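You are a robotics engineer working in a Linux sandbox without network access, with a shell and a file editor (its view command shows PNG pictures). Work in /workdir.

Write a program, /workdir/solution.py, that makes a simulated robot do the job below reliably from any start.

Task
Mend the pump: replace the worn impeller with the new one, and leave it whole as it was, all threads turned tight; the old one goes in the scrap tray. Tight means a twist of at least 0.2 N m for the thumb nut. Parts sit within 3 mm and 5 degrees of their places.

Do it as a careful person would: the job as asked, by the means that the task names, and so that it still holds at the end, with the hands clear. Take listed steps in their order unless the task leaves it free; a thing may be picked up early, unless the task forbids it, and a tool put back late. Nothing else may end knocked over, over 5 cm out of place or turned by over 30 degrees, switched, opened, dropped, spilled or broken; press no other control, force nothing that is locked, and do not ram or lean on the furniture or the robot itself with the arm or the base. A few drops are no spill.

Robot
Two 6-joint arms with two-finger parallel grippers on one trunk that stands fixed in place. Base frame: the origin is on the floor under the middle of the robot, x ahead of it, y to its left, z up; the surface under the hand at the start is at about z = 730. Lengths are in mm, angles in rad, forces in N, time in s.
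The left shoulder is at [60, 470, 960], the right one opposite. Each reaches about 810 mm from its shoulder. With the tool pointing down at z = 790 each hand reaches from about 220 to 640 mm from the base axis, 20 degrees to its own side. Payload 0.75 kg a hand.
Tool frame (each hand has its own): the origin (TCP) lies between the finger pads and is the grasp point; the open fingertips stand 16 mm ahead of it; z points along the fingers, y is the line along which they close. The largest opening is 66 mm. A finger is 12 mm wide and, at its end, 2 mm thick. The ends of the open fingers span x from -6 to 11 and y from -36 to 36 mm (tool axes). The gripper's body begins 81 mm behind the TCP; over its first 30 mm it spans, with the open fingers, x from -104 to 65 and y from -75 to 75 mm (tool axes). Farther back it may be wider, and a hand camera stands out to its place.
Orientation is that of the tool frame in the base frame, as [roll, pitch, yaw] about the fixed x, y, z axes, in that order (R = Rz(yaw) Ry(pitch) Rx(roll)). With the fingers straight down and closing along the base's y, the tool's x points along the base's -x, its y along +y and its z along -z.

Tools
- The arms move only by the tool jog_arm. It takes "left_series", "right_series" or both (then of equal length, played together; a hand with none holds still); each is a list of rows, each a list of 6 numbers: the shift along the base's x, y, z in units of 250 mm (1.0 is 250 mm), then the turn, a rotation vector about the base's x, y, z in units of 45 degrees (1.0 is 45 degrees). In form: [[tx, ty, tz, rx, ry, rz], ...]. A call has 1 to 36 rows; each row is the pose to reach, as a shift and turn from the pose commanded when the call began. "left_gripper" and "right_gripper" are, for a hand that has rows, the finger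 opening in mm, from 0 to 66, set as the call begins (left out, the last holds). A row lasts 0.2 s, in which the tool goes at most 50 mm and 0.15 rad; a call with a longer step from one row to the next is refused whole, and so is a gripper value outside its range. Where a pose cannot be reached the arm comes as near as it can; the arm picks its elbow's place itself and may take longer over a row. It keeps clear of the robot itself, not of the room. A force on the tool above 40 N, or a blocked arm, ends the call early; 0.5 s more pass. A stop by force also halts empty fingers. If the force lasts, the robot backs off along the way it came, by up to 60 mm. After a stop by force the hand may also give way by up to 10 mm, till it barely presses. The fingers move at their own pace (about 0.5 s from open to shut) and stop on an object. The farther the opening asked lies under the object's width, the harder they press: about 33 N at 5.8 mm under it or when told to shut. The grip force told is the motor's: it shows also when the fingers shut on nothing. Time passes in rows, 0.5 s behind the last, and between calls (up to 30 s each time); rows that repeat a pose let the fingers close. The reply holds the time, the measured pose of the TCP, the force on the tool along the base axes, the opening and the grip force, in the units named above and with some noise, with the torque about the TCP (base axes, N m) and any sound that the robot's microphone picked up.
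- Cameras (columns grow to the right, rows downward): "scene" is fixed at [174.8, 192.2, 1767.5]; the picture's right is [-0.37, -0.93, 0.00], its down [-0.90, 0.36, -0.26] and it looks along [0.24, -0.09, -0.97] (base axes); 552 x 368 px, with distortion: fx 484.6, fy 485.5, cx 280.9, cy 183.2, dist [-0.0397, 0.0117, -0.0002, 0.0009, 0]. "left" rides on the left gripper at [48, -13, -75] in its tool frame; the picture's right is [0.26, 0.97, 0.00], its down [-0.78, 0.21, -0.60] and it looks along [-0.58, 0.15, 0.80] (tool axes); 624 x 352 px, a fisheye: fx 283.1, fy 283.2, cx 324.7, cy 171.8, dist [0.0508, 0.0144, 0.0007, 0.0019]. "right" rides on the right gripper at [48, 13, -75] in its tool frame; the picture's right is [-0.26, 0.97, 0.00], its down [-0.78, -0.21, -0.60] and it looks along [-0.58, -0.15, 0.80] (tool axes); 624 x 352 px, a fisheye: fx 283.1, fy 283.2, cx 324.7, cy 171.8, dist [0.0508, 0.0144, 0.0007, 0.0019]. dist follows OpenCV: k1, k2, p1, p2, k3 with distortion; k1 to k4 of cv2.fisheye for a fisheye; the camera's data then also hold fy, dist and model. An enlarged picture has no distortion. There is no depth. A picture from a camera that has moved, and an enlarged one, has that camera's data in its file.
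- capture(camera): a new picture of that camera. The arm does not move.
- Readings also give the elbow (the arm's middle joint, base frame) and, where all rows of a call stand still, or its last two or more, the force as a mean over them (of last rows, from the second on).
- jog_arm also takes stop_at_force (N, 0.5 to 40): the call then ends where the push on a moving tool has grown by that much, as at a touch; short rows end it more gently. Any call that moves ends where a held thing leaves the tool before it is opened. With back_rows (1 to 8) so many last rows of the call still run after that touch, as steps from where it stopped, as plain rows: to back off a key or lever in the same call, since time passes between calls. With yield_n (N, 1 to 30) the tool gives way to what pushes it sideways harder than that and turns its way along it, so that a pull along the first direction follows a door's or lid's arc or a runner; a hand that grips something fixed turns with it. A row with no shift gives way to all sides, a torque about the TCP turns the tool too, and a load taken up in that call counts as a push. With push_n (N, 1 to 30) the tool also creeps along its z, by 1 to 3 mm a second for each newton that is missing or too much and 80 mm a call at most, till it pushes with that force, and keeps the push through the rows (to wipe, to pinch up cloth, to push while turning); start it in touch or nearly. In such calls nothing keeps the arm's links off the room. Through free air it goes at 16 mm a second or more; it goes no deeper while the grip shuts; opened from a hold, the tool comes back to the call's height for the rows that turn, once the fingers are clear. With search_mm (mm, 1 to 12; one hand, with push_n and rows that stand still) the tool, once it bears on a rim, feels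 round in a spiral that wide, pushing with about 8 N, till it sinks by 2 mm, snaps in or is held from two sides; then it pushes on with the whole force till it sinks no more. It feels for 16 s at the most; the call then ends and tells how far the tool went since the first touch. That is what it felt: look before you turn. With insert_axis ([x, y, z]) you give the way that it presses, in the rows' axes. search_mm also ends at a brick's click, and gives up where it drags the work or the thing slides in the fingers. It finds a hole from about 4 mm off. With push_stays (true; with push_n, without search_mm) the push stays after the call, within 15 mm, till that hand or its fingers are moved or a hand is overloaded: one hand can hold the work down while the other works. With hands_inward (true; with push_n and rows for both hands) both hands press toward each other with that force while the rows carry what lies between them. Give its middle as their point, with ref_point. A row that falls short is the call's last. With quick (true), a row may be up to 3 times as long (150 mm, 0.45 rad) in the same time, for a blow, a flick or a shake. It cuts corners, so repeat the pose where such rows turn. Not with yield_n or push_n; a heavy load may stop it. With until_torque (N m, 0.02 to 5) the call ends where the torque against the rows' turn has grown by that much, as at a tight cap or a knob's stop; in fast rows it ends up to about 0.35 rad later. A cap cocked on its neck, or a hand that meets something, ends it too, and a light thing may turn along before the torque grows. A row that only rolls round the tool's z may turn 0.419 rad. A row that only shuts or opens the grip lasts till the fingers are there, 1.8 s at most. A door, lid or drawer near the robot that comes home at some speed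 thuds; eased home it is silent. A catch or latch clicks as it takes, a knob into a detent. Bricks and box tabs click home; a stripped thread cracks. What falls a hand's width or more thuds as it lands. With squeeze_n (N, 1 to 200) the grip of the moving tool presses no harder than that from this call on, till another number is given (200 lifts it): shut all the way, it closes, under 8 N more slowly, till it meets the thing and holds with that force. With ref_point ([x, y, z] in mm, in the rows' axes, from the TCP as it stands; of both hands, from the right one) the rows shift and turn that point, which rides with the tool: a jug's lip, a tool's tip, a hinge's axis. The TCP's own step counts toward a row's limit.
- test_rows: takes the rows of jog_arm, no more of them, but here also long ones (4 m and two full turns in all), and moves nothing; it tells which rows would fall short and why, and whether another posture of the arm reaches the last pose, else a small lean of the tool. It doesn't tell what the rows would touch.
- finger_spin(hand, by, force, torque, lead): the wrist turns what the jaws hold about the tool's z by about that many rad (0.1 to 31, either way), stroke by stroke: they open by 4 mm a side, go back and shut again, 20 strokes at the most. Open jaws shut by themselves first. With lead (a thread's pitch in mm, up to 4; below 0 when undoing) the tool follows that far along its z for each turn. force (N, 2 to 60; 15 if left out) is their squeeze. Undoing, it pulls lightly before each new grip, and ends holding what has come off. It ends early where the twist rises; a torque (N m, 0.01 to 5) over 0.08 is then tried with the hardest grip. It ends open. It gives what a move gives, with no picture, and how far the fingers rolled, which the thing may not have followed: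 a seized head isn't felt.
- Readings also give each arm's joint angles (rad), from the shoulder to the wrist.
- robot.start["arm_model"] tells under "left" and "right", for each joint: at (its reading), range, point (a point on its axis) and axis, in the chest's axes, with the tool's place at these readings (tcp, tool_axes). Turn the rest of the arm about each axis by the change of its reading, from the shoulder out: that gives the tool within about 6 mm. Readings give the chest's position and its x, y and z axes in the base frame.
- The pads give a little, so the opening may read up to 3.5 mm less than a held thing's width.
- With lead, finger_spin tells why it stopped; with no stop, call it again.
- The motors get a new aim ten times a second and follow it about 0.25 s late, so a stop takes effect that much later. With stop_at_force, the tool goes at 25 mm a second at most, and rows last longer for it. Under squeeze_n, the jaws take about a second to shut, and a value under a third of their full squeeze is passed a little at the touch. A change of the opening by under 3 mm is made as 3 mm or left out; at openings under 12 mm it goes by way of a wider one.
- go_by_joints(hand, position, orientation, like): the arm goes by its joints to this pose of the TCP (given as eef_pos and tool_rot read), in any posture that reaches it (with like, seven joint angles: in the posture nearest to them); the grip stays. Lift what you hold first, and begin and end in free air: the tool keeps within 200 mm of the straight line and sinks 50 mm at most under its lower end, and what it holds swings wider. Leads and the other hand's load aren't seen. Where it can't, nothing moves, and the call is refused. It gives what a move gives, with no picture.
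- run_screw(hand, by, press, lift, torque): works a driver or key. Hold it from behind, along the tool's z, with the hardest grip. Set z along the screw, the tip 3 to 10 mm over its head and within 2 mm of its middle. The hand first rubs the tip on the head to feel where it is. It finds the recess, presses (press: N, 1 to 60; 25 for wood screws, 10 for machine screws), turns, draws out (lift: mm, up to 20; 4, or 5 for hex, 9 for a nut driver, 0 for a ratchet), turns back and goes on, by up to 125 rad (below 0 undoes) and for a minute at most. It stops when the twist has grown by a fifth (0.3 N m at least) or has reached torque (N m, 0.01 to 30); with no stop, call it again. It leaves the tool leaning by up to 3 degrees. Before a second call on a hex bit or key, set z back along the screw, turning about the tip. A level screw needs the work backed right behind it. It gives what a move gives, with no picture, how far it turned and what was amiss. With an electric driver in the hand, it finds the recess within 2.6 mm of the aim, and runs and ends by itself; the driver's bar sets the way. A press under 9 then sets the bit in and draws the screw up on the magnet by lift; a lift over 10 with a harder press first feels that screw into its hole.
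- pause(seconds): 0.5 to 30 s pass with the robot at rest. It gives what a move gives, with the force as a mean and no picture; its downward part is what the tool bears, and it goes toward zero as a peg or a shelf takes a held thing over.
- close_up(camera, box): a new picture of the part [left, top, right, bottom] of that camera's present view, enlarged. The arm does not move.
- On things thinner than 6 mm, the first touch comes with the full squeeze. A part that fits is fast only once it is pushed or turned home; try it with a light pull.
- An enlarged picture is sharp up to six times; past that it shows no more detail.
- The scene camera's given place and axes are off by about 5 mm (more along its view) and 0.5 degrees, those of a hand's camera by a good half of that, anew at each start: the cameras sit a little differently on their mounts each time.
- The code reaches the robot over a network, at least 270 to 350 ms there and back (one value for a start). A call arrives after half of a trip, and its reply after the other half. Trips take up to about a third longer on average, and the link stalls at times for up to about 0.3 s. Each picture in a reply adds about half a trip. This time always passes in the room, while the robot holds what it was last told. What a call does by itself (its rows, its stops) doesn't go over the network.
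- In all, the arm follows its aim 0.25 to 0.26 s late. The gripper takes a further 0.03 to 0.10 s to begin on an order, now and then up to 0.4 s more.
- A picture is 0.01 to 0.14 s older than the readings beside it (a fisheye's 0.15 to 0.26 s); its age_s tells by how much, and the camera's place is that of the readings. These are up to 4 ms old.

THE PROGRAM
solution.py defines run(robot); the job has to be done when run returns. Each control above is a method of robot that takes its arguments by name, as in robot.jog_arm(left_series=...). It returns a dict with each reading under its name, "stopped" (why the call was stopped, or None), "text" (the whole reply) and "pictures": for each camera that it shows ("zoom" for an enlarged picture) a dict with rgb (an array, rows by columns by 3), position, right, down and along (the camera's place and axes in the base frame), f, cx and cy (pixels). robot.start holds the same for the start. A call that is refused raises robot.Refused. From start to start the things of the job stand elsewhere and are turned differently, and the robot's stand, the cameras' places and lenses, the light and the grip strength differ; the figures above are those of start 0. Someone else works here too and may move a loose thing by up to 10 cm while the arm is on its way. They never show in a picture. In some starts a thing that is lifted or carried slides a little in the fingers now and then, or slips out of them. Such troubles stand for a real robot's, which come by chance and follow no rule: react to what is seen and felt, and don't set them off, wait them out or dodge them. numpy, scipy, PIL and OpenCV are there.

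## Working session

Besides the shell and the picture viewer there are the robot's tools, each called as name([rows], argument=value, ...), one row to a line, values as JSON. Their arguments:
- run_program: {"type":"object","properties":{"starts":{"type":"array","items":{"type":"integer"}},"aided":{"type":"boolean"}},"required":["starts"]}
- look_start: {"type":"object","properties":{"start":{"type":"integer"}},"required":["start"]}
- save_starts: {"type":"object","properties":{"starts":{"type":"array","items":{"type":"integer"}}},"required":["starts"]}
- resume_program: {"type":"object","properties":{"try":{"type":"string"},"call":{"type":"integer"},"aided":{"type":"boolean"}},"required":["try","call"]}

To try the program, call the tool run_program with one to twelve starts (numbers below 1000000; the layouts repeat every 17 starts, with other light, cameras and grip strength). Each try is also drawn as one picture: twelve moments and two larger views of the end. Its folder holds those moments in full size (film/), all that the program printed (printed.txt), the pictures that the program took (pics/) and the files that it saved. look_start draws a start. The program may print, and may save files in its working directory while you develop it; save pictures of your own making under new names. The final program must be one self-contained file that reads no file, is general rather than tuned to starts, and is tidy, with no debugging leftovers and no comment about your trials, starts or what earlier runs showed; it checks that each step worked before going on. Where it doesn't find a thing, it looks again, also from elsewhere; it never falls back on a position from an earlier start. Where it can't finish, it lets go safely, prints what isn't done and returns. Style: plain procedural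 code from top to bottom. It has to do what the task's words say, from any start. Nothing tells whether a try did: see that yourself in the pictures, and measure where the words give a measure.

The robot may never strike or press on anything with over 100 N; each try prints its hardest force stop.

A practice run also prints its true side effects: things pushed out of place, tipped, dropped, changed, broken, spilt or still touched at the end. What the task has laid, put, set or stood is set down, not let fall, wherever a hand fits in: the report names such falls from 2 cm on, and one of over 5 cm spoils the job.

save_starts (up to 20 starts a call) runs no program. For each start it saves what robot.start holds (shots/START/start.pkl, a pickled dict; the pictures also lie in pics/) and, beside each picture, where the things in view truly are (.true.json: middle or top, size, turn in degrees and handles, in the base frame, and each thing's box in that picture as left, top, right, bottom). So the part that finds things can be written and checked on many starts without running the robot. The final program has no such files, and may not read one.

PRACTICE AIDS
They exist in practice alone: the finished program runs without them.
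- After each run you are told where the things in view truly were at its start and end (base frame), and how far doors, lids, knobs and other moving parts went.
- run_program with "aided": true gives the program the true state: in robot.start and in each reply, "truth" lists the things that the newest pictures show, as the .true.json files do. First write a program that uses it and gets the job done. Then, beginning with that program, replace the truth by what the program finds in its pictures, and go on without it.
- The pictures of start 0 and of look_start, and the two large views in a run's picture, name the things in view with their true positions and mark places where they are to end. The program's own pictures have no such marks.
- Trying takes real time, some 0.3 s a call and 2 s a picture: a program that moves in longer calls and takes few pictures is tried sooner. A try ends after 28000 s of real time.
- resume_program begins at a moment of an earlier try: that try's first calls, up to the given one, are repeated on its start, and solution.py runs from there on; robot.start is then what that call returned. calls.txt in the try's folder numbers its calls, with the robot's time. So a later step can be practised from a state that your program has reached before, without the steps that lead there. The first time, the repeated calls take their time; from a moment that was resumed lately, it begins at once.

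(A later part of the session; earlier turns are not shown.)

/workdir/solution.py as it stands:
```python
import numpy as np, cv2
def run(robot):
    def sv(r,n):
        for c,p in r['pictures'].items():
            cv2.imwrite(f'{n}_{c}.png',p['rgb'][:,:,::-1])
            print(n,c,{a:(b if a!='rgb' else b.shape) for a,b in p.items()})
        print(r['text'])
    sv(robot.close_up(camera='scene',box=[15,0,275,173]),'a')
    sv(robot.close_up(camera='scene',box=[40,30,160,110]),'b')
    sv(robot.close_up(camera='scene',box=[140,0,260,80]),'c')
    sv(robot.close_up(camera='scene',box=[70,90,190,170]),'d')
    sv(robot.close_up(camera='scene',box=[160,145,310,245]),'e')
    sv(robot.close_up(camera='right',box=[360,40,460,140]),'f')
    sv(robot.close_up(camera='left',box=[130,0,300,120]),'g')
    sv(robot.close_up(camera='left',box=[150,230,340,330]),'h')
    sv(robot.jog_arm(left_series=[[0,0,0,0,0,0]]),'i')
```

View /workdir/dev/v.png

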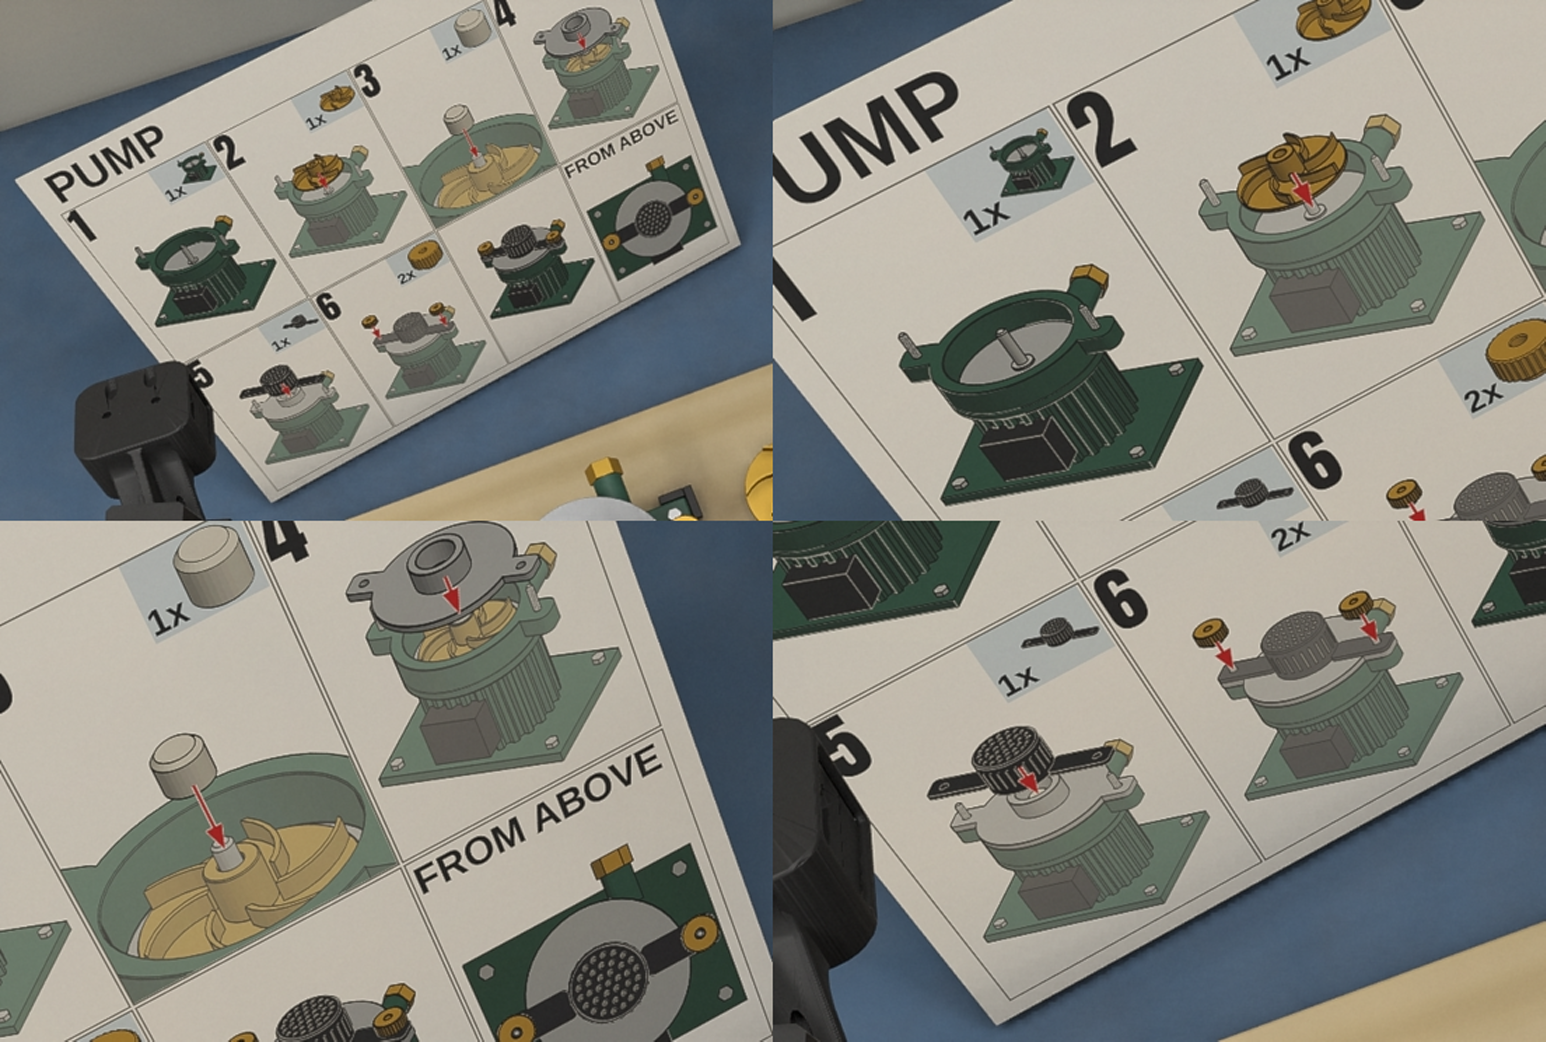

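View /workdir/dev/v2.png

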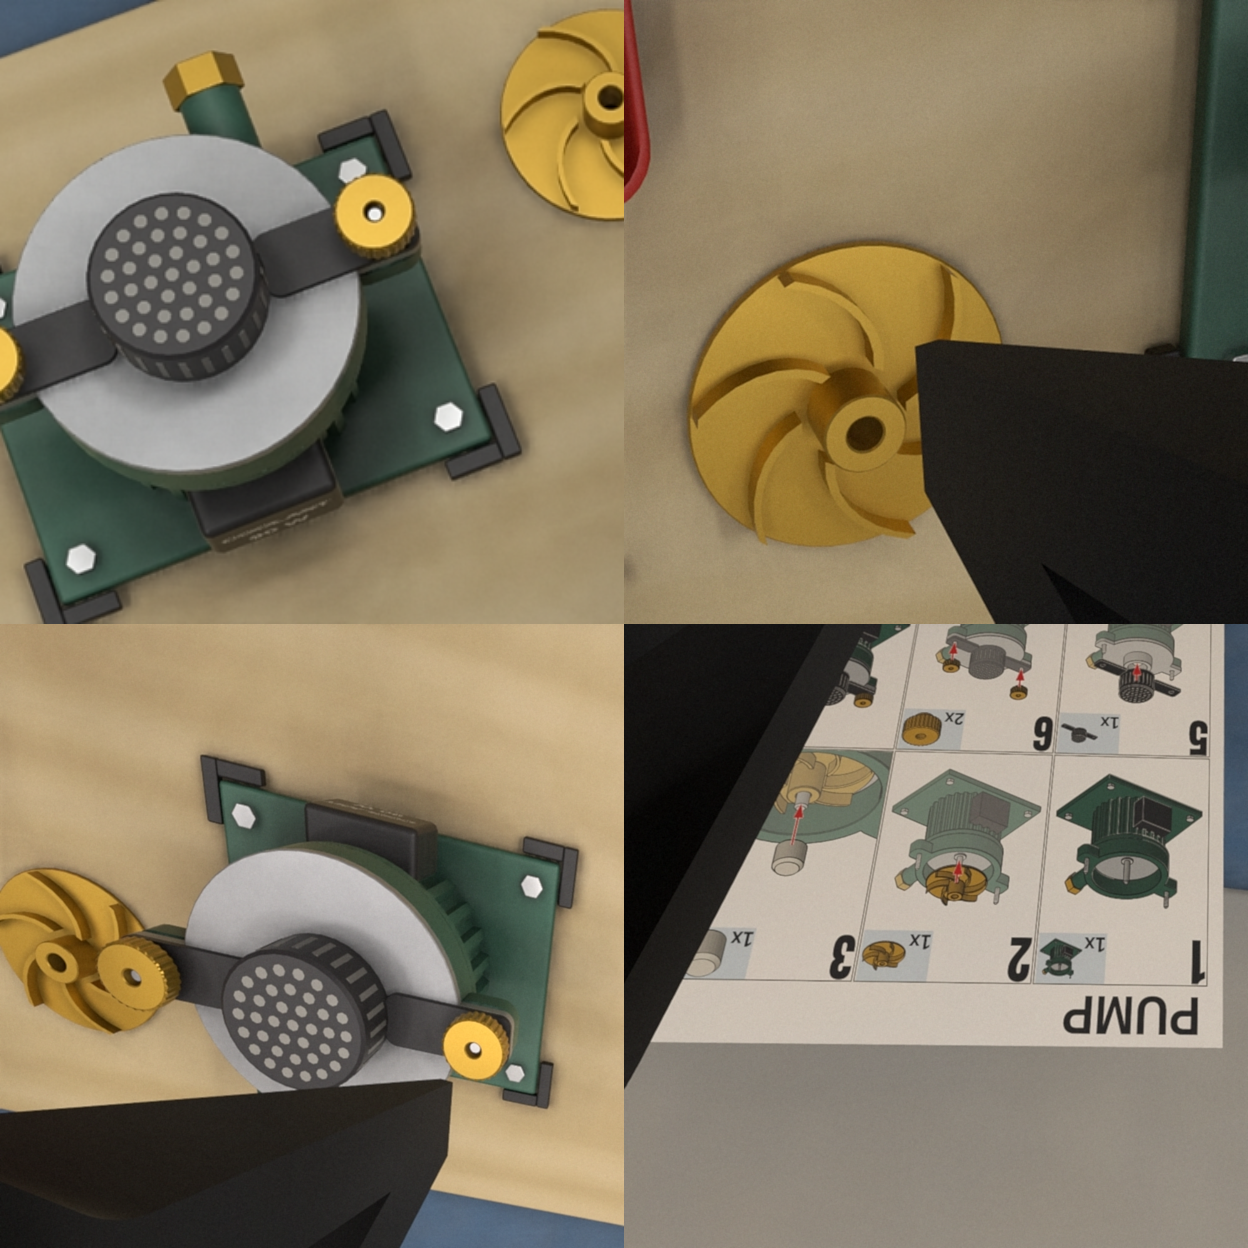

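```bash
cd /workdir; cat > dev/lib0.py <<'E'
import numpy as np, cv2, pickle, time
from scipy.spatial.transform import Rotation as Rot
np.set_printoptions(precision=2,suppress=True,linewidth=160)
LOG=[]
class S: pass
def rec(tag,r):
    d={k:v for k,v in r.items() if k!='pictures'}
    d['tag']=tag; d['pictures']=r.get('pictures',{})
    d['cmd']={h:(S.cmd[h][0].copy(),S.cmd[h][1].copy()) for h in S.cmd}
    LOG.append(d)
    if 'left_eef_pos' in r: S.last=r
    return r
def dump(): pickle.dump(LOG,open('log.pkl','wb'))
def rd(h,r=None):
    r=r or S.last
    return np.array(r[h+'_eef_pos'],float), Rot.from_euler('xyz',r[h+'_tool_rot']).as_matrix()
def init(robot):
    S.robot=robot; S.last=robot.start
    S.cmd={h:rd(h) for h in ('left','right')}
    rec('start',robot.start)
def down(yaw=0,tilt=0):
    return Rot.from_euler('z',yaw,degrees=True).as_matrix()@Rot.from_euler('y',-tilt,degrees=True).as_matrix()@np.diag([-1.,1,-1])
def rv(R): return Rot.from_matrix(R).as_rotvec()
def jog(h,dp,dr=(0,0,0),step=35,rstep=0.12,hold=1,grip=None,tag='jog',**kw):
    dp=np.array(dp,float); dr=np.array(dr,float)
    n=int(max(1,np.ceil(np.linalg.norm(dp)/step),np.ceil(np.linalg.norm(dr)/rstep)))
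    n=min(n,36-hold)
    rows=[list(np.r_[dp*k/n/250,dr*k/n/(np.pi/4)]) for k in range(1,n+1)]
    rows+= [rows[-1]]*hold
    a={h+'_series':[[float(x) for x in w] for w in rows]}
    if grip is not None: a[h+'_gripper']=grip
    r=S.robot.jog_arm(**a,**kw)
    S.cmd[h]=(S.cmd[h][0]+dp,Rot.from_rotvec(dr).as_matrix()@S.cmd[h][1])
    rec(tag,r)
    if r['stopped']: print('  STOP',r['stopped'])
    return r
def goto(h,p,R,it=1,**kw):
    for i in range(it):
        q,Q=rd(h)
        r=jog(h,np.array(p)-q,rv(R@Q.T),**kw)
    return r
def show(h,p=None,R=None,t=''):
    q,Q=rd(h); c,C=S.cmd[h]
    print(t,'t',S.last['t'],'pos',q,'cmd-pos',c-q,'cmd-rot',np.degrees(rv(C@Q.T)),'' if p is None else ('err',p-q,np.degrees(rv(R@Q.T))),'F',S.last[h+'_ft_force'],'T',S.last[h+'_torque'],'w',S.last[h+'_grip_width'],S.last[h+'_grip_force'])
def cap(c,tag='cap'):
    return rec(tag,S.robot.capture(camera=c))
def zoom(c,box,tag='zoom'):
    return rec(tag,S.robot.close_up(camera=c,box=[int(b) for b in box]))
def truth(r,name):
    t=r.get('truth')
    t=t['things'] if isinstance(t,dict) else t
    return [x for x in t if x['name']==name and 'centre' in x]
E
cat > dev/e1.py <<'E'
def run(robot):
    init(robot)
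    print(type(robot.start['truth']))
    P=np.array([429,230,0.])
    h='left'
    for p,yaw,tilt in [((-40,0,1020),0,0),((-20,0,960),0,0),((0,0,920),0,0),((0,66,920),0,0),((0,-66,920),0,0),((0,-66,920),-60,0),((0,-66,920),-120,0),((0,-66,920),60,0),((0,66,920),60,0),((0,66,920),-60,0),((0,0,960),-90,0),((0,0,960),90,0),((-60,0,960),0,15),((-60,0,960),0,-25)]:
        p=P+p; R=down(yaw,tilt)
        for i in range(3):
            goto(h,p,R); show(h,p,R)
        r=cap(h)
    print(r.keys()); print(r['text'])
    q,Q=rd(h)
    for p in [(529,64,858),(529,64,900),(479,14,858),(529,130,900),(479,80,900)]:
        r=robot.test_rows(left_series=[list(np.r_[(np.array(p)-q)/250,rv(down()@Q.T)/(np.pi/4)])])
        print(p,r['text'])
    dump()
E
cat dev/lib0.py dev/e1.py > solution.py
```

```text
(no output)
```

run_program(starts=[0], aided=true)

```text
start 0: the program ran to its end; ended at 77 s after 61 calls; force stops 0; side effects: none; picture: runs/003_start0/film.png
truly, at the start (base frame, mm): new impeller middle [466.0, 67.0, 753.0], turned -152.0 degrees; pump cover middle [429.0, 230.0, 852.0], turned -90.0 degrees; inlet strainer middle [429.0, 230.0, 863.0], turned -90.0 degrees; thumb nut middle [429.0, 296.0, 858.0], turned -90.0 degrees; thumb nut middle [429.0, 164.0, 858.0], turned -90.0 degrees; scrap tray top [339.0, -40.0, 746.0], turned -90.0 degrees; scrap tray middle [339.0, -40.0, 754.0], turned -90.0 degrees; coolant pump middle [436.0, 230.0, 802.0], turned -90.0 degrees; pump board middle [409.0, 230.0, 742.0], turned -90.0 degrees
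truly, at the end (base frame, mm): new impeller middle [466.0, 67.0, 753.0], turned -152.0 degrees; pump cover middle [429.0, 230.0, 852.0], turned -90.0 degrees; inlet strainer middle [429.0, 230.0, 863.0], turned -90.0 degrees; thumb nut middle [429.0, 296.0, 858.0], turned -90.0 degrees; thumb nut middle [429.0, 164.0, 858.0], turned -90.0 degrees; scrap tray top [339.0, -40.0, 746.0], turned -90.0 degrees; coolant pump middle [436.0, 230.0, 802.0], turned -90.0 degrees; pump board middle [409.0, 230.0, 742.0], turned -90.0 degrees; scrap tray middle [339.0, -40.0, 754.0], turned -90.0 degrees; leaflet middle [736.0, 255.0, 863.0], turned -80.0 degrees
os [-47.8 421.1 -54.5] cmd-rot [  16.14   -1.73 -130.03] ('err', array([-59.2,   5.1,  -2.1]), array([  18.08,   -4.37, -150.16])) F [-0.8, 0.4, 0.8] T [0.06, 0.11, -0.04] w 66.0 0.0
 t 69.2 pos [427.9 223.5 962. ] cmd-pos [-106.7  427.6  -56.5] cmd-rot [-11.71   2.28  77.36] ('err', array([-58.9,   6.5,  -2. ]), array([  18.36,   -3.73, -149.55])) F [0.7, -0.6, 1.6] T [0.04, 0.13, 0.01] w 66.0 0.1
 t 70.3 pos [426.9 222.2 961.7] cmd-pos [-164.6  435.4  -58.2] cmd-rot [  8.44   1.01 -71.41] ('err', array([-57.9,   7.8,  -1.7]), array([  18.67,   -3.03, -148.93])) F [-1.3, 1.2, 1.1] T [-0.05, 0.02, -0.01] w 66.0 0.1
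 t 72.1 pos [426.  221.5 961.7] cmd-pos [-221.6  443.9  -59.9] cmd-rot [ 28.88  19.6  136.92] ('err', array([-57. ,   8.5,  -1.7]), array([ -33.85,   10.76, -146.62])) F [0.2, 0.0, 0.2] T [-0.01, -0.02, -0.01] w 66.0 0.1
 t 73.2 pos [425.2 220.6 961.6] cmd-pos [-277.8  453.3  -61.5] cmd-rot [ 18.62   8.56 -14.22] ('err', array([-56.2,   9.4,  -1.6]), array([ -33.78,   11.06, -146.66])) F [0.5, -0.3, 0.7] T [0.0, 0.12, 0.01] w 66.0 0.2
 t 74.3 pos [424.5 219.9 961.4] cmd-pos [-333.3  463.4  -62.9] cmd-rot [ -18.    -14.69 -159.78] ('err', array([-55.5,  10.1,  -1.4]), array([ -33.7 ,   11.19, -146.45])) F [0.7, -0.7, 1.9] T [0.02, 0.11, 0.02] w 66.0 0.0
dict_keys(['stopped', 'text', 'taken', 'truth', 'pictures'])
taken
(529, 64, 858) left hand would fall short: row 1 (row 1: joint 6 at its end (1 is at the shoulder); short by 213.0 mm and 2.601 rad; no clear posture reaches the last pose from here; it does with the tool turned by [0.0, -0.524, 0.0] rad about the base axes)
(529, 64, 900) left hand would fall short: row 1 (row 1: joint 6 at its end (1 is at the shoulder); short by 196.0 mm and 2.601 rad; no clear posture reaches the last pose from here; it does with the tool turned by [-0.367, -0.367, 0.0] rad about the base axes)
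(479, 14, 858) left hand would fall short: row 1 (row 1: joint 6 at its end (1 is at the shoulder); short by 235.0 mm and 2.601 rad; no clear posture reaches the last pose from here; it does with the tool turned by [-0.524, 0.0, 0.017] rad about the base axes)
(529, 130, 900) left hand would fall short: row 1 (row 1: joint 6 at its end (1 is at the shoulder); short by 150.0 mm and 2.601 rad; another posture of the arm reaches the last pose)
(479, 80, 900) left hand would fall short: row 1 (row 1: joint 6 at its end (1 is at the shoulder); short by 161.0 mm and 2.601 rad; another posture of the arm reaches the last pose)
```

```bash
cd /workdir/runs/003_start0; head -36 printed.txt | cut -c1-220 | sed 's/array//g; s/  */ /g'; python3 -c "
import pickle,cv2,numpy as np
L=pickle.load(open('log.pkl','rb'))
ims=[l['pictures']['left']['rgb'] for l in L if l['tag']=='cap'][:9]
cv2.imwrite('/workdir/dev/v.png',np.vstack([np.hstack(ims[i:i+3]) for i in (0,3,6)])[:,:,::-1])
print([l['text'] for l in L if l['tag']=='jog'][18][-400:])
print([l.keys() for l in L if l['tag']=='jog'][18])
"
```

```text
<class 'list'>
 t 1.9 pos [ 383. 231.5 1021.1] cmd-pos [ 6. -1.5 -1.1] cmd-rot [-0.21 -0.29 0.26] ('err', ([ 6. , -1.5, -1.1]), ([-0.21, -0.29, 0.26])) F [-3.7, 4.2, -1.5] T [0.06, 0.13, -0.03] w 66.0 0.0
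 t 3.2 pos [ 388.4 228.9 1019.3] cmd-pos [ 6.6 -0.4 -0.4] cmd-rot [-0.41 -0.17 0.3 ] ('err', ([0.6, 1.1, 0.7]), ([-0.21, 0.11, 0.03])) F [-6.3, 3.6, -3.0] T [0.02, 0.09, 0.01] w 66.0 0.1
 t 4.5 pos [ 390.2 230.8 1019.3] cmd-pos [ 5.4 -1.2 0.3] cmd-rot [-0.5 -0.06 0.21] ('err', ([-1.2, -0.8, 0.7]), ([-0.09, 0.11, -0.09])) F [-3.1, 2.8, -0.7] T [0.12, 0.06, 0.01] w 66.0 0.2
 t 6.5 pos [412.9 229.9 966.2] cmd-pos [ 1.5 -1.1 -5.9] cmd-rot [-0.13 0.75 0.12] ('err', ([-3.9, 0.1, -6.2]), ([ 0.38, 0.8 , -0.09])) F [0.4, -1.1, 1.1] T [0.13, 0.1, 0.0] w 66.0 0.0
 t 7.7 pos [409.5 230.5 958.5] cmd-pos [ 1. -1.6 -4.4] cmd-rot [0.2 0.63 0.03] ('err', ([-0.5, -0.5, 1.5]), ([ 0.32, -0.11, -0.09])) F [-0.4, 0.7, 1.2] T [0.0, 0.12, 0.04] w 66.0 0.1
 t 9.0 pos [409.3 230.5 958. ] cmd-pos [ 0.7 -2.1 -2.4] cmd-rot [ 0.52 0.46 -0.06] ('err', ([-0.3, -0.5, 2. ]), ([ 0.32, -0.17, -0.09])) F [-0.2, 0.8, 0.6] T [-0.02, 0.0, 0.0] w 66.0 0.0
 t 11.0 pos [426.3 229.8 917.3] cmd-pos [ 3.4 -1.9 0.3] cmd-rot [ 0.02 0.06 -0.15] ('err', ([2.7, 0.2, 2.7]), ([-0.49, -0.4 , -0.09])) F [-4.0, 1.4, 1.1] T [0.02, 0.14, -0.02] w 66.0 0.0
 t 12.3 pos [428.3 230.5 917.5] cmd-pos [ 4.1 -2.4 2.8] cmd-rot [-0.3 -0.23 0.23] ('err', ([ 0.7, -0.5, 2.5]), ([-0.32, -0.29, 0.38])) F [-5.0, 2.6, -0.4] T [0.07, 0.1, -0.01] w 66.0 0.0
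 t 13.6 pos [429. 230.3 918.2] cmd-pos [ 4.1 -2.7 4.6] cmd-rot [-0.5 -0.4 0.44] ('err', ([ 0. , -0.3, 1.8]), ([-0.21, -0.17, 0.21])) F [-4.2, 3.2, -1.5] T [0.07, -0.01, -0.04] w 66.0 0.1
 t 15.6 pos [431.2 294.2 913.8] cmd-pos [ 1.9 -0.9 10.8] cmd-rot [-0.7 -1.49 0.18] ('err', ([-2.2, 1.8, 6.2]), ([-0.2 , -1.09, -0.26])) F [5.7, -3.3, 0.2] T [0.08, 0.11, 0.04] w 66.0 0.0
 t 16.8 pos [429. 296. 919.2] cmd-pos [ 1.9 -0.9 11.6] cmd-rot [-0.61 -1.49 -0.15] ('err', ([0. , 0. , 0.8]), ([ 0.09, 0. , -0.32])) F [6.6, -3.1, -1.3] T [0.01, 0.12, 0.04] w 66.0 0.1
 t 18.1 pos [428.9 296.3 920.5] cmd-pos [ 2. -1.2 11.1] cmd-rot [-0.53 -1.31 0.06] ('err', ([ 0.1, -0.3, -0.5]), ([0.09, 0.17, 0.21])) F [4.6, -3.8, -0.6] T [-0.03, -0.02, 0.01] w 66.0 0.1
 t 20.5 pos [429.1 168.1 930.3] cmd-pos [ 1.9 -5.3 0.8] cmd-rot [-0.15 0. -0.09] ('err', ([ -0.1, -4.1, -10.3]), ([ 0.38, 1.32, -0.14])) F [-6.6, 5.5, -0.8] T [-0.15, -0.06, 0.01] w 66.0 0.1
 t 21.7 pos [429.5 162. 920.5] cmd-pos [ 1.4 -3.3 0.3] cmd-rot [-0.12 0.23 0.12] ('err', ([-0.5, 2. , -0.5]), ([0.03, 0.23, 0.21])) F [-5.3, 5.4, -2.1] T [-0.05, -0.09, 0.01] w 66.0 0.0
 t 23.0 pos [429.5 161.7 920.6] cmd-pos [ 0.9 -1. -0.3] cmd-rot [-0.03 0.35 0.1 ] ('err', ([-0.5, 2.3, -0.6]), ([ 0.09, 0.11, -0.02])) F [-2.4, 1.7, 0.4] T [-0.03, -0.08, -0.03] w 66.0 0.0
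 t 26.4 pos [428.8 163.3 919.1] cmd-pos [ 1.1 -0.3 0.6] cmd-rot [ 0.59 -0.33 0. ] ('err', ([0.2, 0.7, 0.9]), ([ 0.3 , -0.53, -0.09])) F [3.4, -1.9, 1.4] T [-0.01, -0.05, 0.0] w 66.0 0.1
 t 27.7 pos [429. 165. 917.6] cmd-pos [ 1.1 -1.3 3. ] cmd-rot [ 0.5 -0.75 -0.09] ('err', ([ 0. , -1. , 2.4]), ([-0.09, -0.42, -0.09])) F [1.6, -1.0, 0.5] T [-0.02, 0.05, -0.02] w 66.0 0.1
 t 28.9 pos [427.7 163.6 917.5] cmd-pos [ 2.4 -0.9 5.5] cmd-rot [ 0.04 -0.99 -0.06] ('err', ([1.3, 0.4, 2.5]), ([-0.46, -0.24, 0.02])) F [2.3, -1.0, 0.8] T [0.01, 0.08, 0.02] w 66.0 0.1
 t 32.4 pos [428. 164.5 917.4] cmd-pos [ 3.4 -1.4 8.1] cmd-rot [-0.5 -1.56 -0.03] ('err', ([ 1. , -0.5, 2.6]), ([ 0.33, -1.03, 0.02])) F [1.7, -1.4, 1.1] T [0.0, 0.0, 0.0] w 66.0 0.1
 t 33.6 pos [429. 165.9 917.5] cmd-pos [ 3.4 -3.3 10.6] cmd-rot [-0.61 -2.33 -0.03] ('err', ([ 0. , -1.9, 2.5]), ([-0.11, -0.77, 0.01])) F [0.8, 0.3, -0.3] T [-0.04, 0.0, 0.0] w 66.0 0.1
 t 34.9 pos [428.6 164.9 917.9] cmd-pos [ 3.8 -4.2 12.7] cmd-rot [-0.86 -2.75 -0.03] ('err', ([ 0.4, -0.9, 2.1]), ([-0.25, -0.43, 0.01])) F [-1.0, 0.9, -2.1] T [0.06, 0.1, 0.03] w 66.0 0.0
 t 39.3 pos [428.4 162.7 929.6] cmd-pos [ 4.4 -2.9 3.1] cmd-rot [ -2.43 0.37 -86.3 ] ('err', ([ 0.6, 1.3, -9.6]), ([ -1.04, -2.48, -86.32])) F [-6.2, 4.7, -1.6] T [-0.04, -0.12, 0.01] w 66.0 0.0
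 t 40.4 pos [428. 161.9 929.8] cmd-pos [ 5.4 -0.8 -6.7] cmd-rot [ -0.66 -0.59 -172.43] ('err', ([ 1. , 2.1, -9.8]), ([ -1.09, -2.3 , -86.09])) F [-4.4, 4.3, -2.0] T [-0.03, -0.02, -0.01] w 66.0 0.1
 t 41.5 pos [428.1 161.6 929.9] cmd-pos [ 6.3 1.6 -16.6] cmd-rot [ -2.01 1.36 101.63] ('err', ([ 0.9, 2.4, -9.9]), ([ -0.98, -1.94, -85.92])) F [-4.5, 3.7, -0.8] T [-0.08, -0.04, -0.02] w 66.0 0.0
 t 43.0 pos [427.5 160.5 929.8] cmd-pos [ 7.8 137.1 -26.4] cmd-rot [-2.41 1.65 15.79] ('err', ([ 1.5, 135.5, -9.8]), ([ -0.98, -1.94, -85.8 ])) F [-3.4, 2.2, -0.2] T [-0.01, 0.0, 0.02] w 66.0 0.0
 t 44.1 pos [427.6 160.6 929.8] cmd-pos [ 9.2 272.5 -36.2] cmd-rot [ -2.02 1.5 -69.87] ('err', ([ 1.4, 135.4, -9.8]), ([ -1.1 , -1.71, -85.63])) F [-2.3, 1.0, 1.0] T [-0.01, 0.08, -0.03] w 66.0 0.0
 t 45.2 pos [427.2 159.9 929.9] cmd-pos [ 11. 408.6 -46.1] cmd-rot [ -0.38 0.95 -155.28] ('err', ([ 1.8, 136.1, -9.9]), ([ -1.16, -1.46, -85.4 ])) F [-1.7, 2.0, 0.7] T [-0.04, 0.09, 0.04] w 66.0 0.0
 t 51.5 pos [430.1 292.2 911.4] cmd-pos [ 9.9 412.4 -37.5] cmd-rot [ -7.93 2.21 -154.43] ('err', ([-1.1, 3.8, 8.6]), ([-1.66, -2.3 , 0.68])) F [4.8, -2.0, -0.6] T [-0.04, -0.04, 0.04] w 66.0 0.0
 t 52.7 pos [428.4 298. 919.1] cmd-pos [ 10.5 410.4 -36.6] cmd-rot [ -2.31 -2.12 -155.06] ('err', ([ 0.6, -2. , 0.9]), ([-0.24, -0.38, -0.44])) F [6.5, -3.7, -0.1] T [0.05, 0.13, 0.0] w 66.0 0.0
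 t 54.0 pos [428.6 297.3 919.5] cmd-pos [ 10.9 409.1 -36.1] cmd-rot [ -1. -3.03 -155.09] ('err', ([ 0.4, -1.3, 0.5]), ([ 0.24, 0.16, -0.03])) F [6.3, -2.9, -0.6] T [0.09, 0.13, -0.01] w 66.0 0.1
 t 56.6 pos [427.1 231.3 969.4] cmd-pos [ 12.8 407.8 -45.5] cmd-rot [ -1.14 -2.61 -155.38] ('err', ([ 1.9, -1.3, -9.4]), ([ 1.09, 0.72, -0.3 ])) F [-6.2, 3.4, -2.0] T [-0.11, -0.09, 0.02] w 66.0 0.2
 t 57.9 pos [428.8 229.5 960.3] cmd-pos [ 13. 408.3 -45.8] cmd-rot [ -3.12 0.19 -155.16] ('err', ([ 0.2, 0.5, -0.3]), ([ 0.11, -0.03, 0.22])) F [-5.5, 3.2, -1.6] T [-0.05, -0.07, -0.05] w 66.0 0.0
 t 59.2 pos [428.9 229.5 960.4] cmd-pos [ 13.1 408.8 -46.2] cmd-rot [ -3.04 0.32 -154.94] ('err', ([ 0.1, 0.5, -0.4]), ([ 0.11, -0.03, 0.22])) F [-5.2, 4.5, -1.8] T [-0.1, -0.13, 0.0] w 66.0 0.1
 t 64.3 pos [429.7 228.5 962.3] cmd-pos [ 12.4 410.3 -48.5] cmd-rot [ -1.63 -1.89 143.11] ('err', ([-0.7, 1.5, -2.3]), ([ -0.93, -0.67, -61.92])) F [-4.5, 4.1, -1.5] T [-0.08, 0.01, 0.04] w 66.0 0.2
 t 65.4 pos [429.6 227.4 961.9] cmd-pos [ 11.8 412.9 -50.4] cmd-rot [-2.88 -0.19 81.44] ('err', ([-0.6, 2.6, -1.9]), ([ -1.14, -0.79, -61.69])) F [-5.6, 4.1, -1.7] T [-0.12, -0.12, -0.02] w 66.0 0.0
.129, -0.005, -3.14]
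right_ft_force: [0.2, -0.2, 0.4]
right_torque: [0.05, 0.01, -0.01]
right_grip_width: 66.0
right_grip_force: 0.0
right_joint angles: [0.986, 0.744, 0.0, 0.524, -0.002, 1.887, 0.983]
right_elbow: [196.1, -264.1, 1139.9]
left joints allow a turn about the tool's z of: [1.571, -4.363]
chest position: [0.2, 0.2, 960.1]
chest axes: [[1.0, 0.0, 0.0], [0.0, 1.0, 0.0], [0.0, 0.0, 1.0]]
dict_keys(['stopped', 'text', 't', 'left_eef_pos', 'left_tool_rot', 'left_ft_force', 'left_torque', 'left_grip_width', 'left_grip_force', 'left_joint angles', 'left_elbow', 'right_eef_pos', 'right_tool_rot', 'right_ft_force', 'right_torque', 'right_grip_width', 'right_grip_force', 'right_joint angles', 'right_elbow', "left joints allow a turn about the tool's z of", 'chest position', 'chest axes', 'truth', 'tag', 'pictures', 'cmd'])
```

View /workdir/dev/v.png

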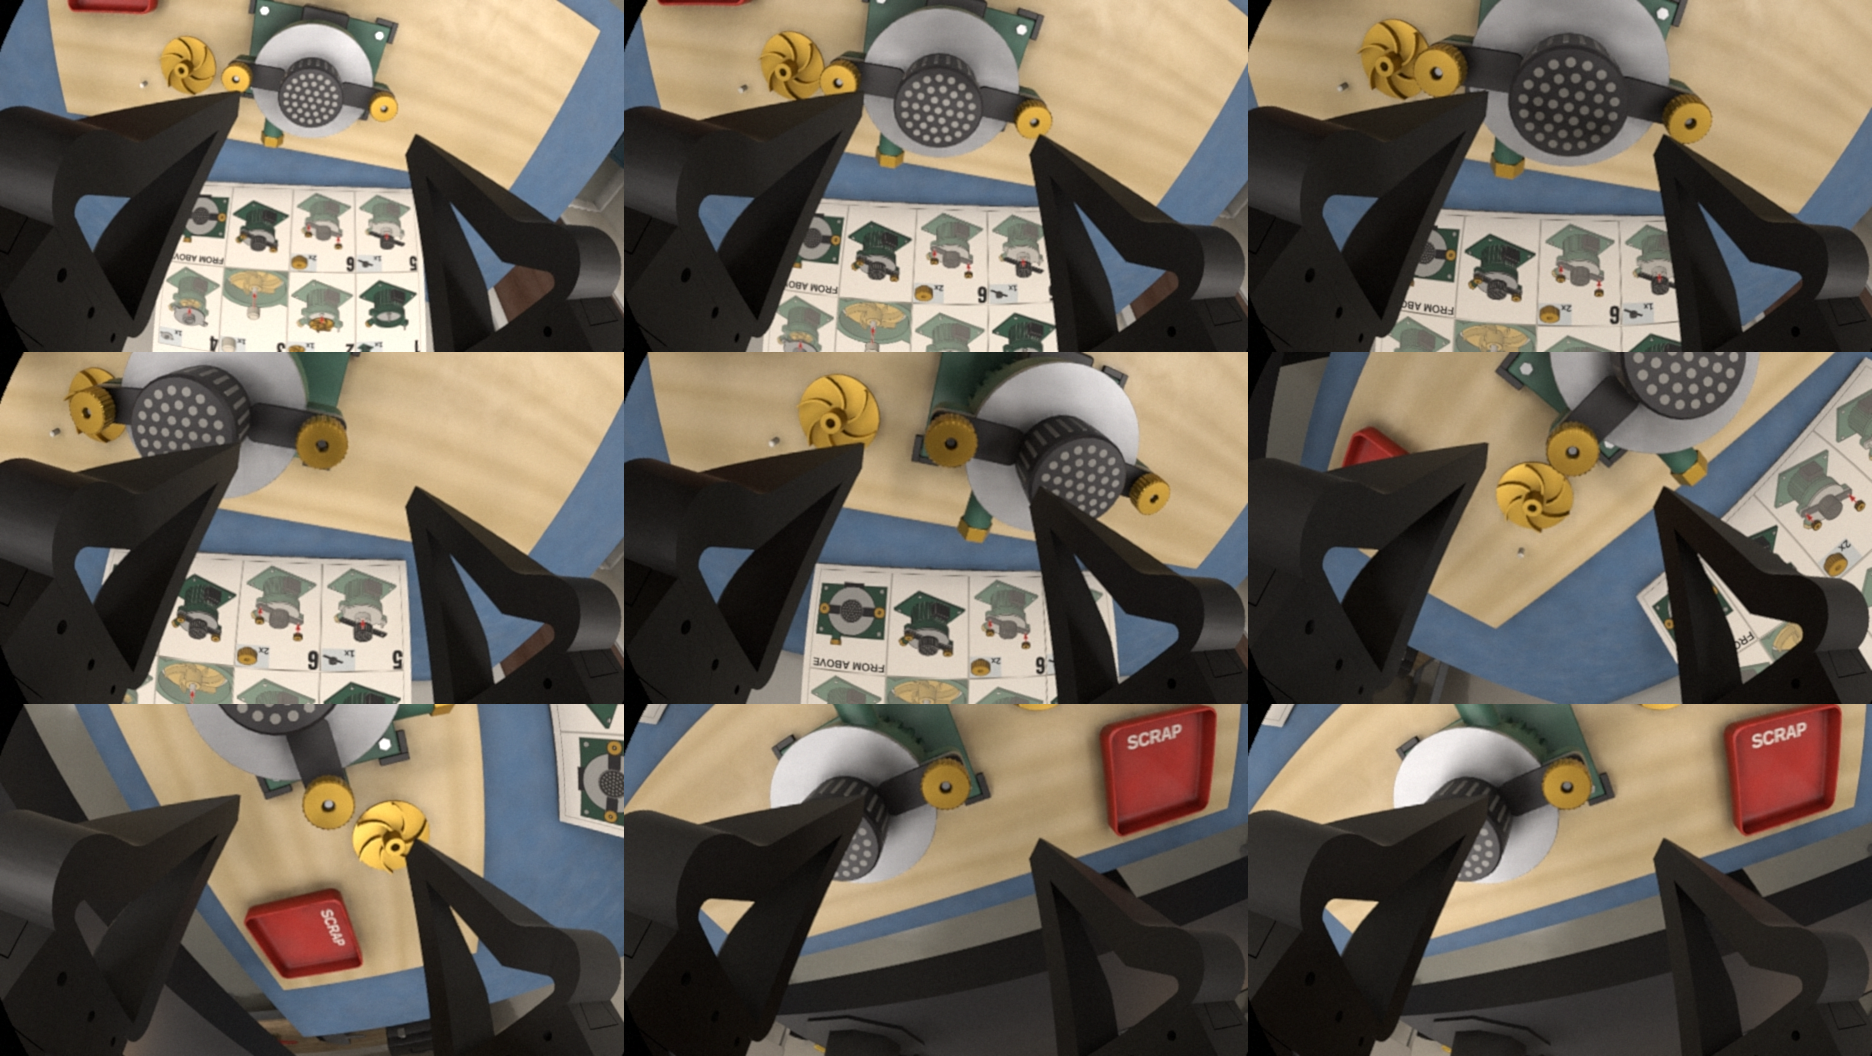

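```bash
cd /workdir; cat > dev/kin.py <<'E'
import numpy as np
from scipy.spatial.transform import Rotation as Rot
J6=[0,1,3,4,5,6]
class Arm:
    def __init__(s,start,h):
        m=start['arm_model'][h]; s.h=h
        s.at=np.array(m['at'])[J6]; s.pt=np.array(m['point'])[J6]+[0,0,960.]; s.ax=np.array(m['axis'])[J6]
        s.ax/=np.linalg.norm(s.ax,axis=1)[:,None]
        s.rng=np.array(m['range'])[J6]; s.tcp=np.array(m['tcp'])+[0,0,960.]; s.R=Rot.from_matrix(np.array(m['tool_axes']).T).as_matrix()
    def fk(s,q,jac=False):
        R=np.eye(3);t=np.zeros(3);A=[];P=[]
        for i in range(6):
            A.append(R@s.ax[i]);P.append(R@s.pt[i]+t)
            Ri=Rot.from_rotvec(s.ax[i]*(q[i]-s.at[i])).as_matrix()
            t=t+R@(s.pt[i]-Ri@s.pt[i]);R=R@Ri
        p=R@s.tcp+t;Q=R@s.R
        if not jac: return p,Q
        A=np.array(A);P=np.array(P)
        return p,Q,np.vstack([np.cross(A,p-P).T,A.T])
    def ik(s,p,R,q):
        q=np.array(q,float)
        for i in range(30):
            a,Q,J=s.fk(q,True)
            e=np.r_[p-a,Rot.from_matrix(R@Q.T).as_rotvec()]
            W=np.array([1,1,1,200,200,200.])
            d=np.linalg.solve((J*W[:,None]).T@(J*W[:,None])+1e-3*np.eye(6),(J*W[:,None]).T@(e*W))
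            q+=d*min(1,0.3/max(abs(d).max(),1e-9))
            if abs(d).max()<1e-7:break
        return q
E
cat > dev/a1.py <<'E'
import pickle,sys; sys.path.insert(0,'dev')
from kin import *
np.set_printoptions(precision=1,suppress=True,linewidth=170)
L=pickle.load(open('runs/003_start0/log.pkl','rb'))
A=Arm(L[0],'left')
qp=None
for l in [l for l in L if l['tag']!='cap'][:22]:
    q=np.array(l['left_joint angles'])[J6]
    p,Q,J=A.fk(q,True)
    R=Rot.from_euler('xyz',l['left_tool_rot']).as_matrix()
    qm=A.ik(np.array(l['left_eef_pos']),R,q)
    qc=A.ik(*l['cmd']['left'],q)
    tau=(J.T@np.r_[l['left_ft_force'],np.array(l['left_torque'])*1000])/1000
    print(p-l['left_eef_pos'],'dq',(q-(q if qp is None else qp))*1000,'c-m',(qc-qm)*1000,'tau',tau*10)
    qp=q
E
python3 dev/a1.py
```

```text
[-0.3  0.4 -0.5] dq [0. 0. 0. 0. 0. 0.] c-m [0. 0. 0. 0. 0. 0.] tau [ 2.4  2.5  2.3  1.6  0.2 -0.1]
[-0.1 -0.3 -0. ] dq [ 319.  274.  -23.    0. -256.  314.] c-m [ -5.8  15.5 -17.3  -0.1  -4.3  -1.2] tau [-4.4  4.1 18.3 -2.1 12.3 -0.3]
[-0.2  0.1 -0.5] dq [ -2.  16. -14.  -3.  -7.   7.] c-m [-10.7  14.5 -18.5   4.1  -2.6  -5.8] tau [ 3.3  8.8 26.2  2.1 15.2  0.1]
[ 0.3 -0.1  0.1] dq [-7.  0. -2.  1. -2. -9.] c-m [ -8.5  13.1 -19.    6.6  -0.1  -5.5] tau [-1.9  1.6 12.7 -1.5  9.5  0.1]
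[-0.1 -0.2  0.4] dq [ -29.   82.   63.    0. -159.  -29.] c-m [-4.1 16.9 -4.5  9.5 -2.8 -4.4] tau [ 2.9 -3.1 -4.2  0.8 -0.4 -0. ]
[-0.3 -0.4  0.4] dq [  0.   5.  19.   9. -10.  -2.] c-m [ 0.2 16.5 -9.   3.5  3.5 -0.2] tau [-1.9 -4.1 -0.5  0.1  2.4  0.4]
[-0.5 -0.1 -0.5] dq [0. 2. 2. 0. 0. 0.] c-m [  4.5  15.3 -14.2  -3.   10.5   4.3] tau [-2.3 -2.6 -0.1 -0.9  1.1 -0. ]
[-0.1  0.3 -0.4] dq [-18.  94.   0.  -9. -84. -12.] c-m [ -0.7  12.5 -20.7   0.2   9.3  -3.4] tau [ 4.7 -1.8 10.7  2.4  9.5 -0.2]
[-0.3  0.  -0.7] dq [ -3.   2.  -3.   0.  -2. -16.] c-m [ -1.5   7.9 -22.3   2.3   8.3   1.8] tau [ 2.5  5.4 19.4  1.  12.4 -0.1]
[-0.2  0.3 -0.8] dq [-2.  0. -2.  2.  0.  3.] c-m [ -1.5   3.6 -21.9   3.8   7.7   4.9] tau [-1.3  9.1 20.5 -1.5 10.8 -0.4]
[-0.1  0.2 -0.2] dq [-136.  -77.  132.    5.  -43. -129.] c-m [  0.  -24.6  -2.4  -0.   -1.7   3.2] tau [  1.8  -2.5 -20.1   1.  -11.8   0.4]
[-0.  -0.  -0.4] dq [  0. -26.  20.  -3. -13.   0.] c-m [  0.7 -24.8  -5.2  -1.5   1.9  -1.3] tau [ -0.4   3.4 -18.4   0.5 -13.4   0.4]
[ 0.  -0.3  0.4] dq [ 0. -6.  1.  0.  0. -8.] c-m [  1.2 -21.4  -8.4  -1.5   5.1   2.8] tau [  5.9  -0.1 -16.9   2.9 -11.9   0.1]
[ 0.4 -0.   0.6] dq [ 249.  198. -342.  -11.  126.  260.] c-m [  5.2  14.8 -26.9   2.1  10.5   3. ] tau [-0.5  4.9 24.6  0.7 15.8  0.1]
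[ 0.3 -0.1  0.7] dq [  7.  36. -26.   6.   9.  -2.] c-m [  1.6  12.  -21.    4.4  10.8   2.6] tau [-3.7 12.  26.  -1.6 14.1  0.1]
[ 0.  -0.2  0.2] dq [-1.  2. -2.  5.  2.  2.] c-m [ -1.4   7.9 -12.1   4.4   8.5  -0.8] tau [ 1.4 -1.6  6.2  0.1  5.1 -0.3]
[ 0.2  0.4 -0. ] dq [   -6.     0.     6.     8.     1. -1055.] c-m [  3.8   4.5  -9.6 -12.    7.3   7.1] tau [ -3.4  -8.7 -15.2  -1.5  -8.1  -0. ]
[0.3 0.1 0.6] dq [ 0.  0.  3. -7. -1.  2.] c-m [  6.9  -0.1 -10.2 -15.6   5.9   9.5] tau [-1.  -2.9 -6.4 -0.1 -3.5 -0.2]
[-0.2  0.2  0.1] dq [ 7.  0.  2. -6.  0.  7.] c-m [  3.1  -5.5  -9.7 -12.1   2.6   5.1] tau [-3.6 -4.2 -8.4 -0.9 -4.1  0.2]
[-0.   0.2  0.3] dq [  -10.     0.     0.    19.     1. -1063.] c-m [  2.1 -13.7  -5.3 -10.9  -7.6   4.4] tau [-0.  -6.2 -9.3  0.1 -4.4  0. ]
[0.1 0.2 0.2] dq [ 0.  0.  0. -9.  0.  4.] c-m [  8.1 -19.6  -3.9 -18.4 -14.5  12.4] tau [-3.5  1.  -0.6 -1.1 -1.1 -0. ]
[-0.   0.2 -0.3] dq [ 5.  0.  0. -7. -1.  7.] c-m [  9.7 -24.   -3.5 -20.3 -18.7  14.6] tau [-0.6 11.8 11.   0.1  3.8  0.3]
```

```bash
cd /workdir; cat > dev/cam.py <<'E'
import numpy as np, cv2, json
from scipy.spatial.transform import Rotation as Rot
np.set_printoptions(precision=2,suppress=True,linewidth=170)
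def campose(p):
    R=np.array([p['right'],p['down'],p['along']]).T
    return np.array(p['position'],float),Rot.from_matrix(R).as_matrix()
def proj_c(p,X):
    X=np.atleast_2d(X); f=p['f']; fy=p.get('fy',f); m=p.get('model')
    if m=='fisheye':
        r=np.hypot(X[:,0],X[:,1])+1e-12; th=np.arctan2(r,X[:,2]); k=p['dist']; t2=th*th
        s=th*(1+t2*(k[0]+t2*(k[1]+t2*(k[2]+t2*k[3]))))/r
        x,y=X[:,0]*s,X[:,1]*s
    else:
        x,y=X[:,0]/X[:,2],X[:,1]/X[:,2]
        if m=='radial':
            k1,k2,p1,p2,k3=p['dist']; r2=x*x+y*y; s=1+r2*(k1+r2*(k2+r2*k3))
            x,y=x*s+2*p1*x*y+p2*(r2+2*x*x),y*s+p1*(r2+2*y*y)+2*p2*x*y
    return np.c_[f*x+p['cx'],fy*y+p['cy']]
def proj(p,X,pose=None):
    c,R=pose or campose(p)
    return proj_c(p,(np.atleast_2d(X)-c)@R)
def ray_c(p,uv):
    uv=np.atleast_2d(np.array(uv,float)); f=p['f']; fy=p.get('fy',f); m=p.get('model')
    x=(uv[:,0]-p['cx'])/f; y=(uv[:,1]-p['cy'])/fy
    if m=='fisheye':
        d=np.hypot(x,y)+1e-12; th=d.copy(); k=p['dist']
        for i in range(12):
            t2=th*th; th=d/(1+t2*(k[0]+t2*(k[1]+t2*(k[2]+t2*k[3]))))
        return np.c_[x/d*np.sin(th),y/d*np.sin(th),np.cos(th)]
    if m=='radial':
        u=cv2.undistortPoints(np.c_[x,y][:,None],np.eye(3),np.array(p['dist']))[:,0]; x,y=u.T
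    v=np.c_[x,y,np.ones_like(x)]
    return v/np.linalg.norm(v,axis=1)[:,None]
def onz(p,uv,z,pose=None):
    c,R=pose or campose(p); d=ray_c(p,uv)@R.T
    return c+d*((z-c[2])/d[:,2])[:,None]
def load(path):
    p=json.load(open(path+'.json')); p['rgb']=cv2.imread(path+'.png')[:,:,::-1].copy(); return p
def ortho(p,cen,z,half,res,pose=None):
    n=int(2*half/res); g=(np.arange(n)-(n-1)/2)*res
    X=np.stack([cen[0]-g[:,None]+0*g[None,:],cen[1]-g[None,:]+0*g[:,None],np.full((n,n),z)],-1).reshape(-1,3)
    uv=proj(p,X,pose).reshape(n,n,2).astype(np.float32)
    return cv2.remap(p['rgb'],uv[...,0],uv[...,1],cv2.INTER_CUBIC)
E
cat > dev/a2.py <<'E'
import sys; sys.path.insert(0,'dev')
from cam import *
p=load('runs/002_start0/pics/005_zoom')
g=p['rgb'].min(2)
for th,z,lo,hi in [(110,880,30,90),(200,752,100,400)]:
    n,lab,st,ce=cv2.connectedComponentsWithStats((g>th).astype(np.uint8))
    k=[i for i in range(1,n) if lo<st[i,4]<hi]
    X=onz(p,ce[k],z)[:,:2]
    if z==880:
        m=np.median(X,0); X=X[np.linalg.norm(X-m,axis=1)<30]; m=X.mean(0); print(len(X),m)
        r=np.linalg.norm(X-m,axis=1); a=np.degrees(np.arctan2(*(X-m).T[::-1]))
        o=np.lexsort((a,np.round(r/7))); print(np.c_[r,a][o].T)
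    else: print(X-m,st[k,4])
E
python3 dev/a2.py
```

```text
37 [431.55 230.65]
[[   0.08    6.87    6.96    6.87    6.9     6.91    6.89   13.37   13.34   13.38   13.32   13.3    13.3    13.35   13.38   13.44   13.39   13.36   13.35   19.8
    19.81   19.84   19.71   19.84   19.7    19.68   19.77   19.73   19.87   19.78   19.82   19.79   19.85   19.66   19.72   19.67   19.74]
 [ -94.16 -149.57  -90.3   -29.73   29.62   90.36  150.25 -150.2  -120.19  -90.05  -60.09  -29.86   -0.23   29.84   60.17   89.93  120.18  149.96  179.77 -169.87
  -150.09 -130.01 -109.94  -89.97  -70.03  -50.06  -29.85   -9.91   10.05   29.81   50.     69.8    90.03  109.91  129.94  149.93  170.18]]
[[ 48.83  68.38]
 [-46.3  -66.59]
 [-46.28  68.24]] [173 182 188]
```

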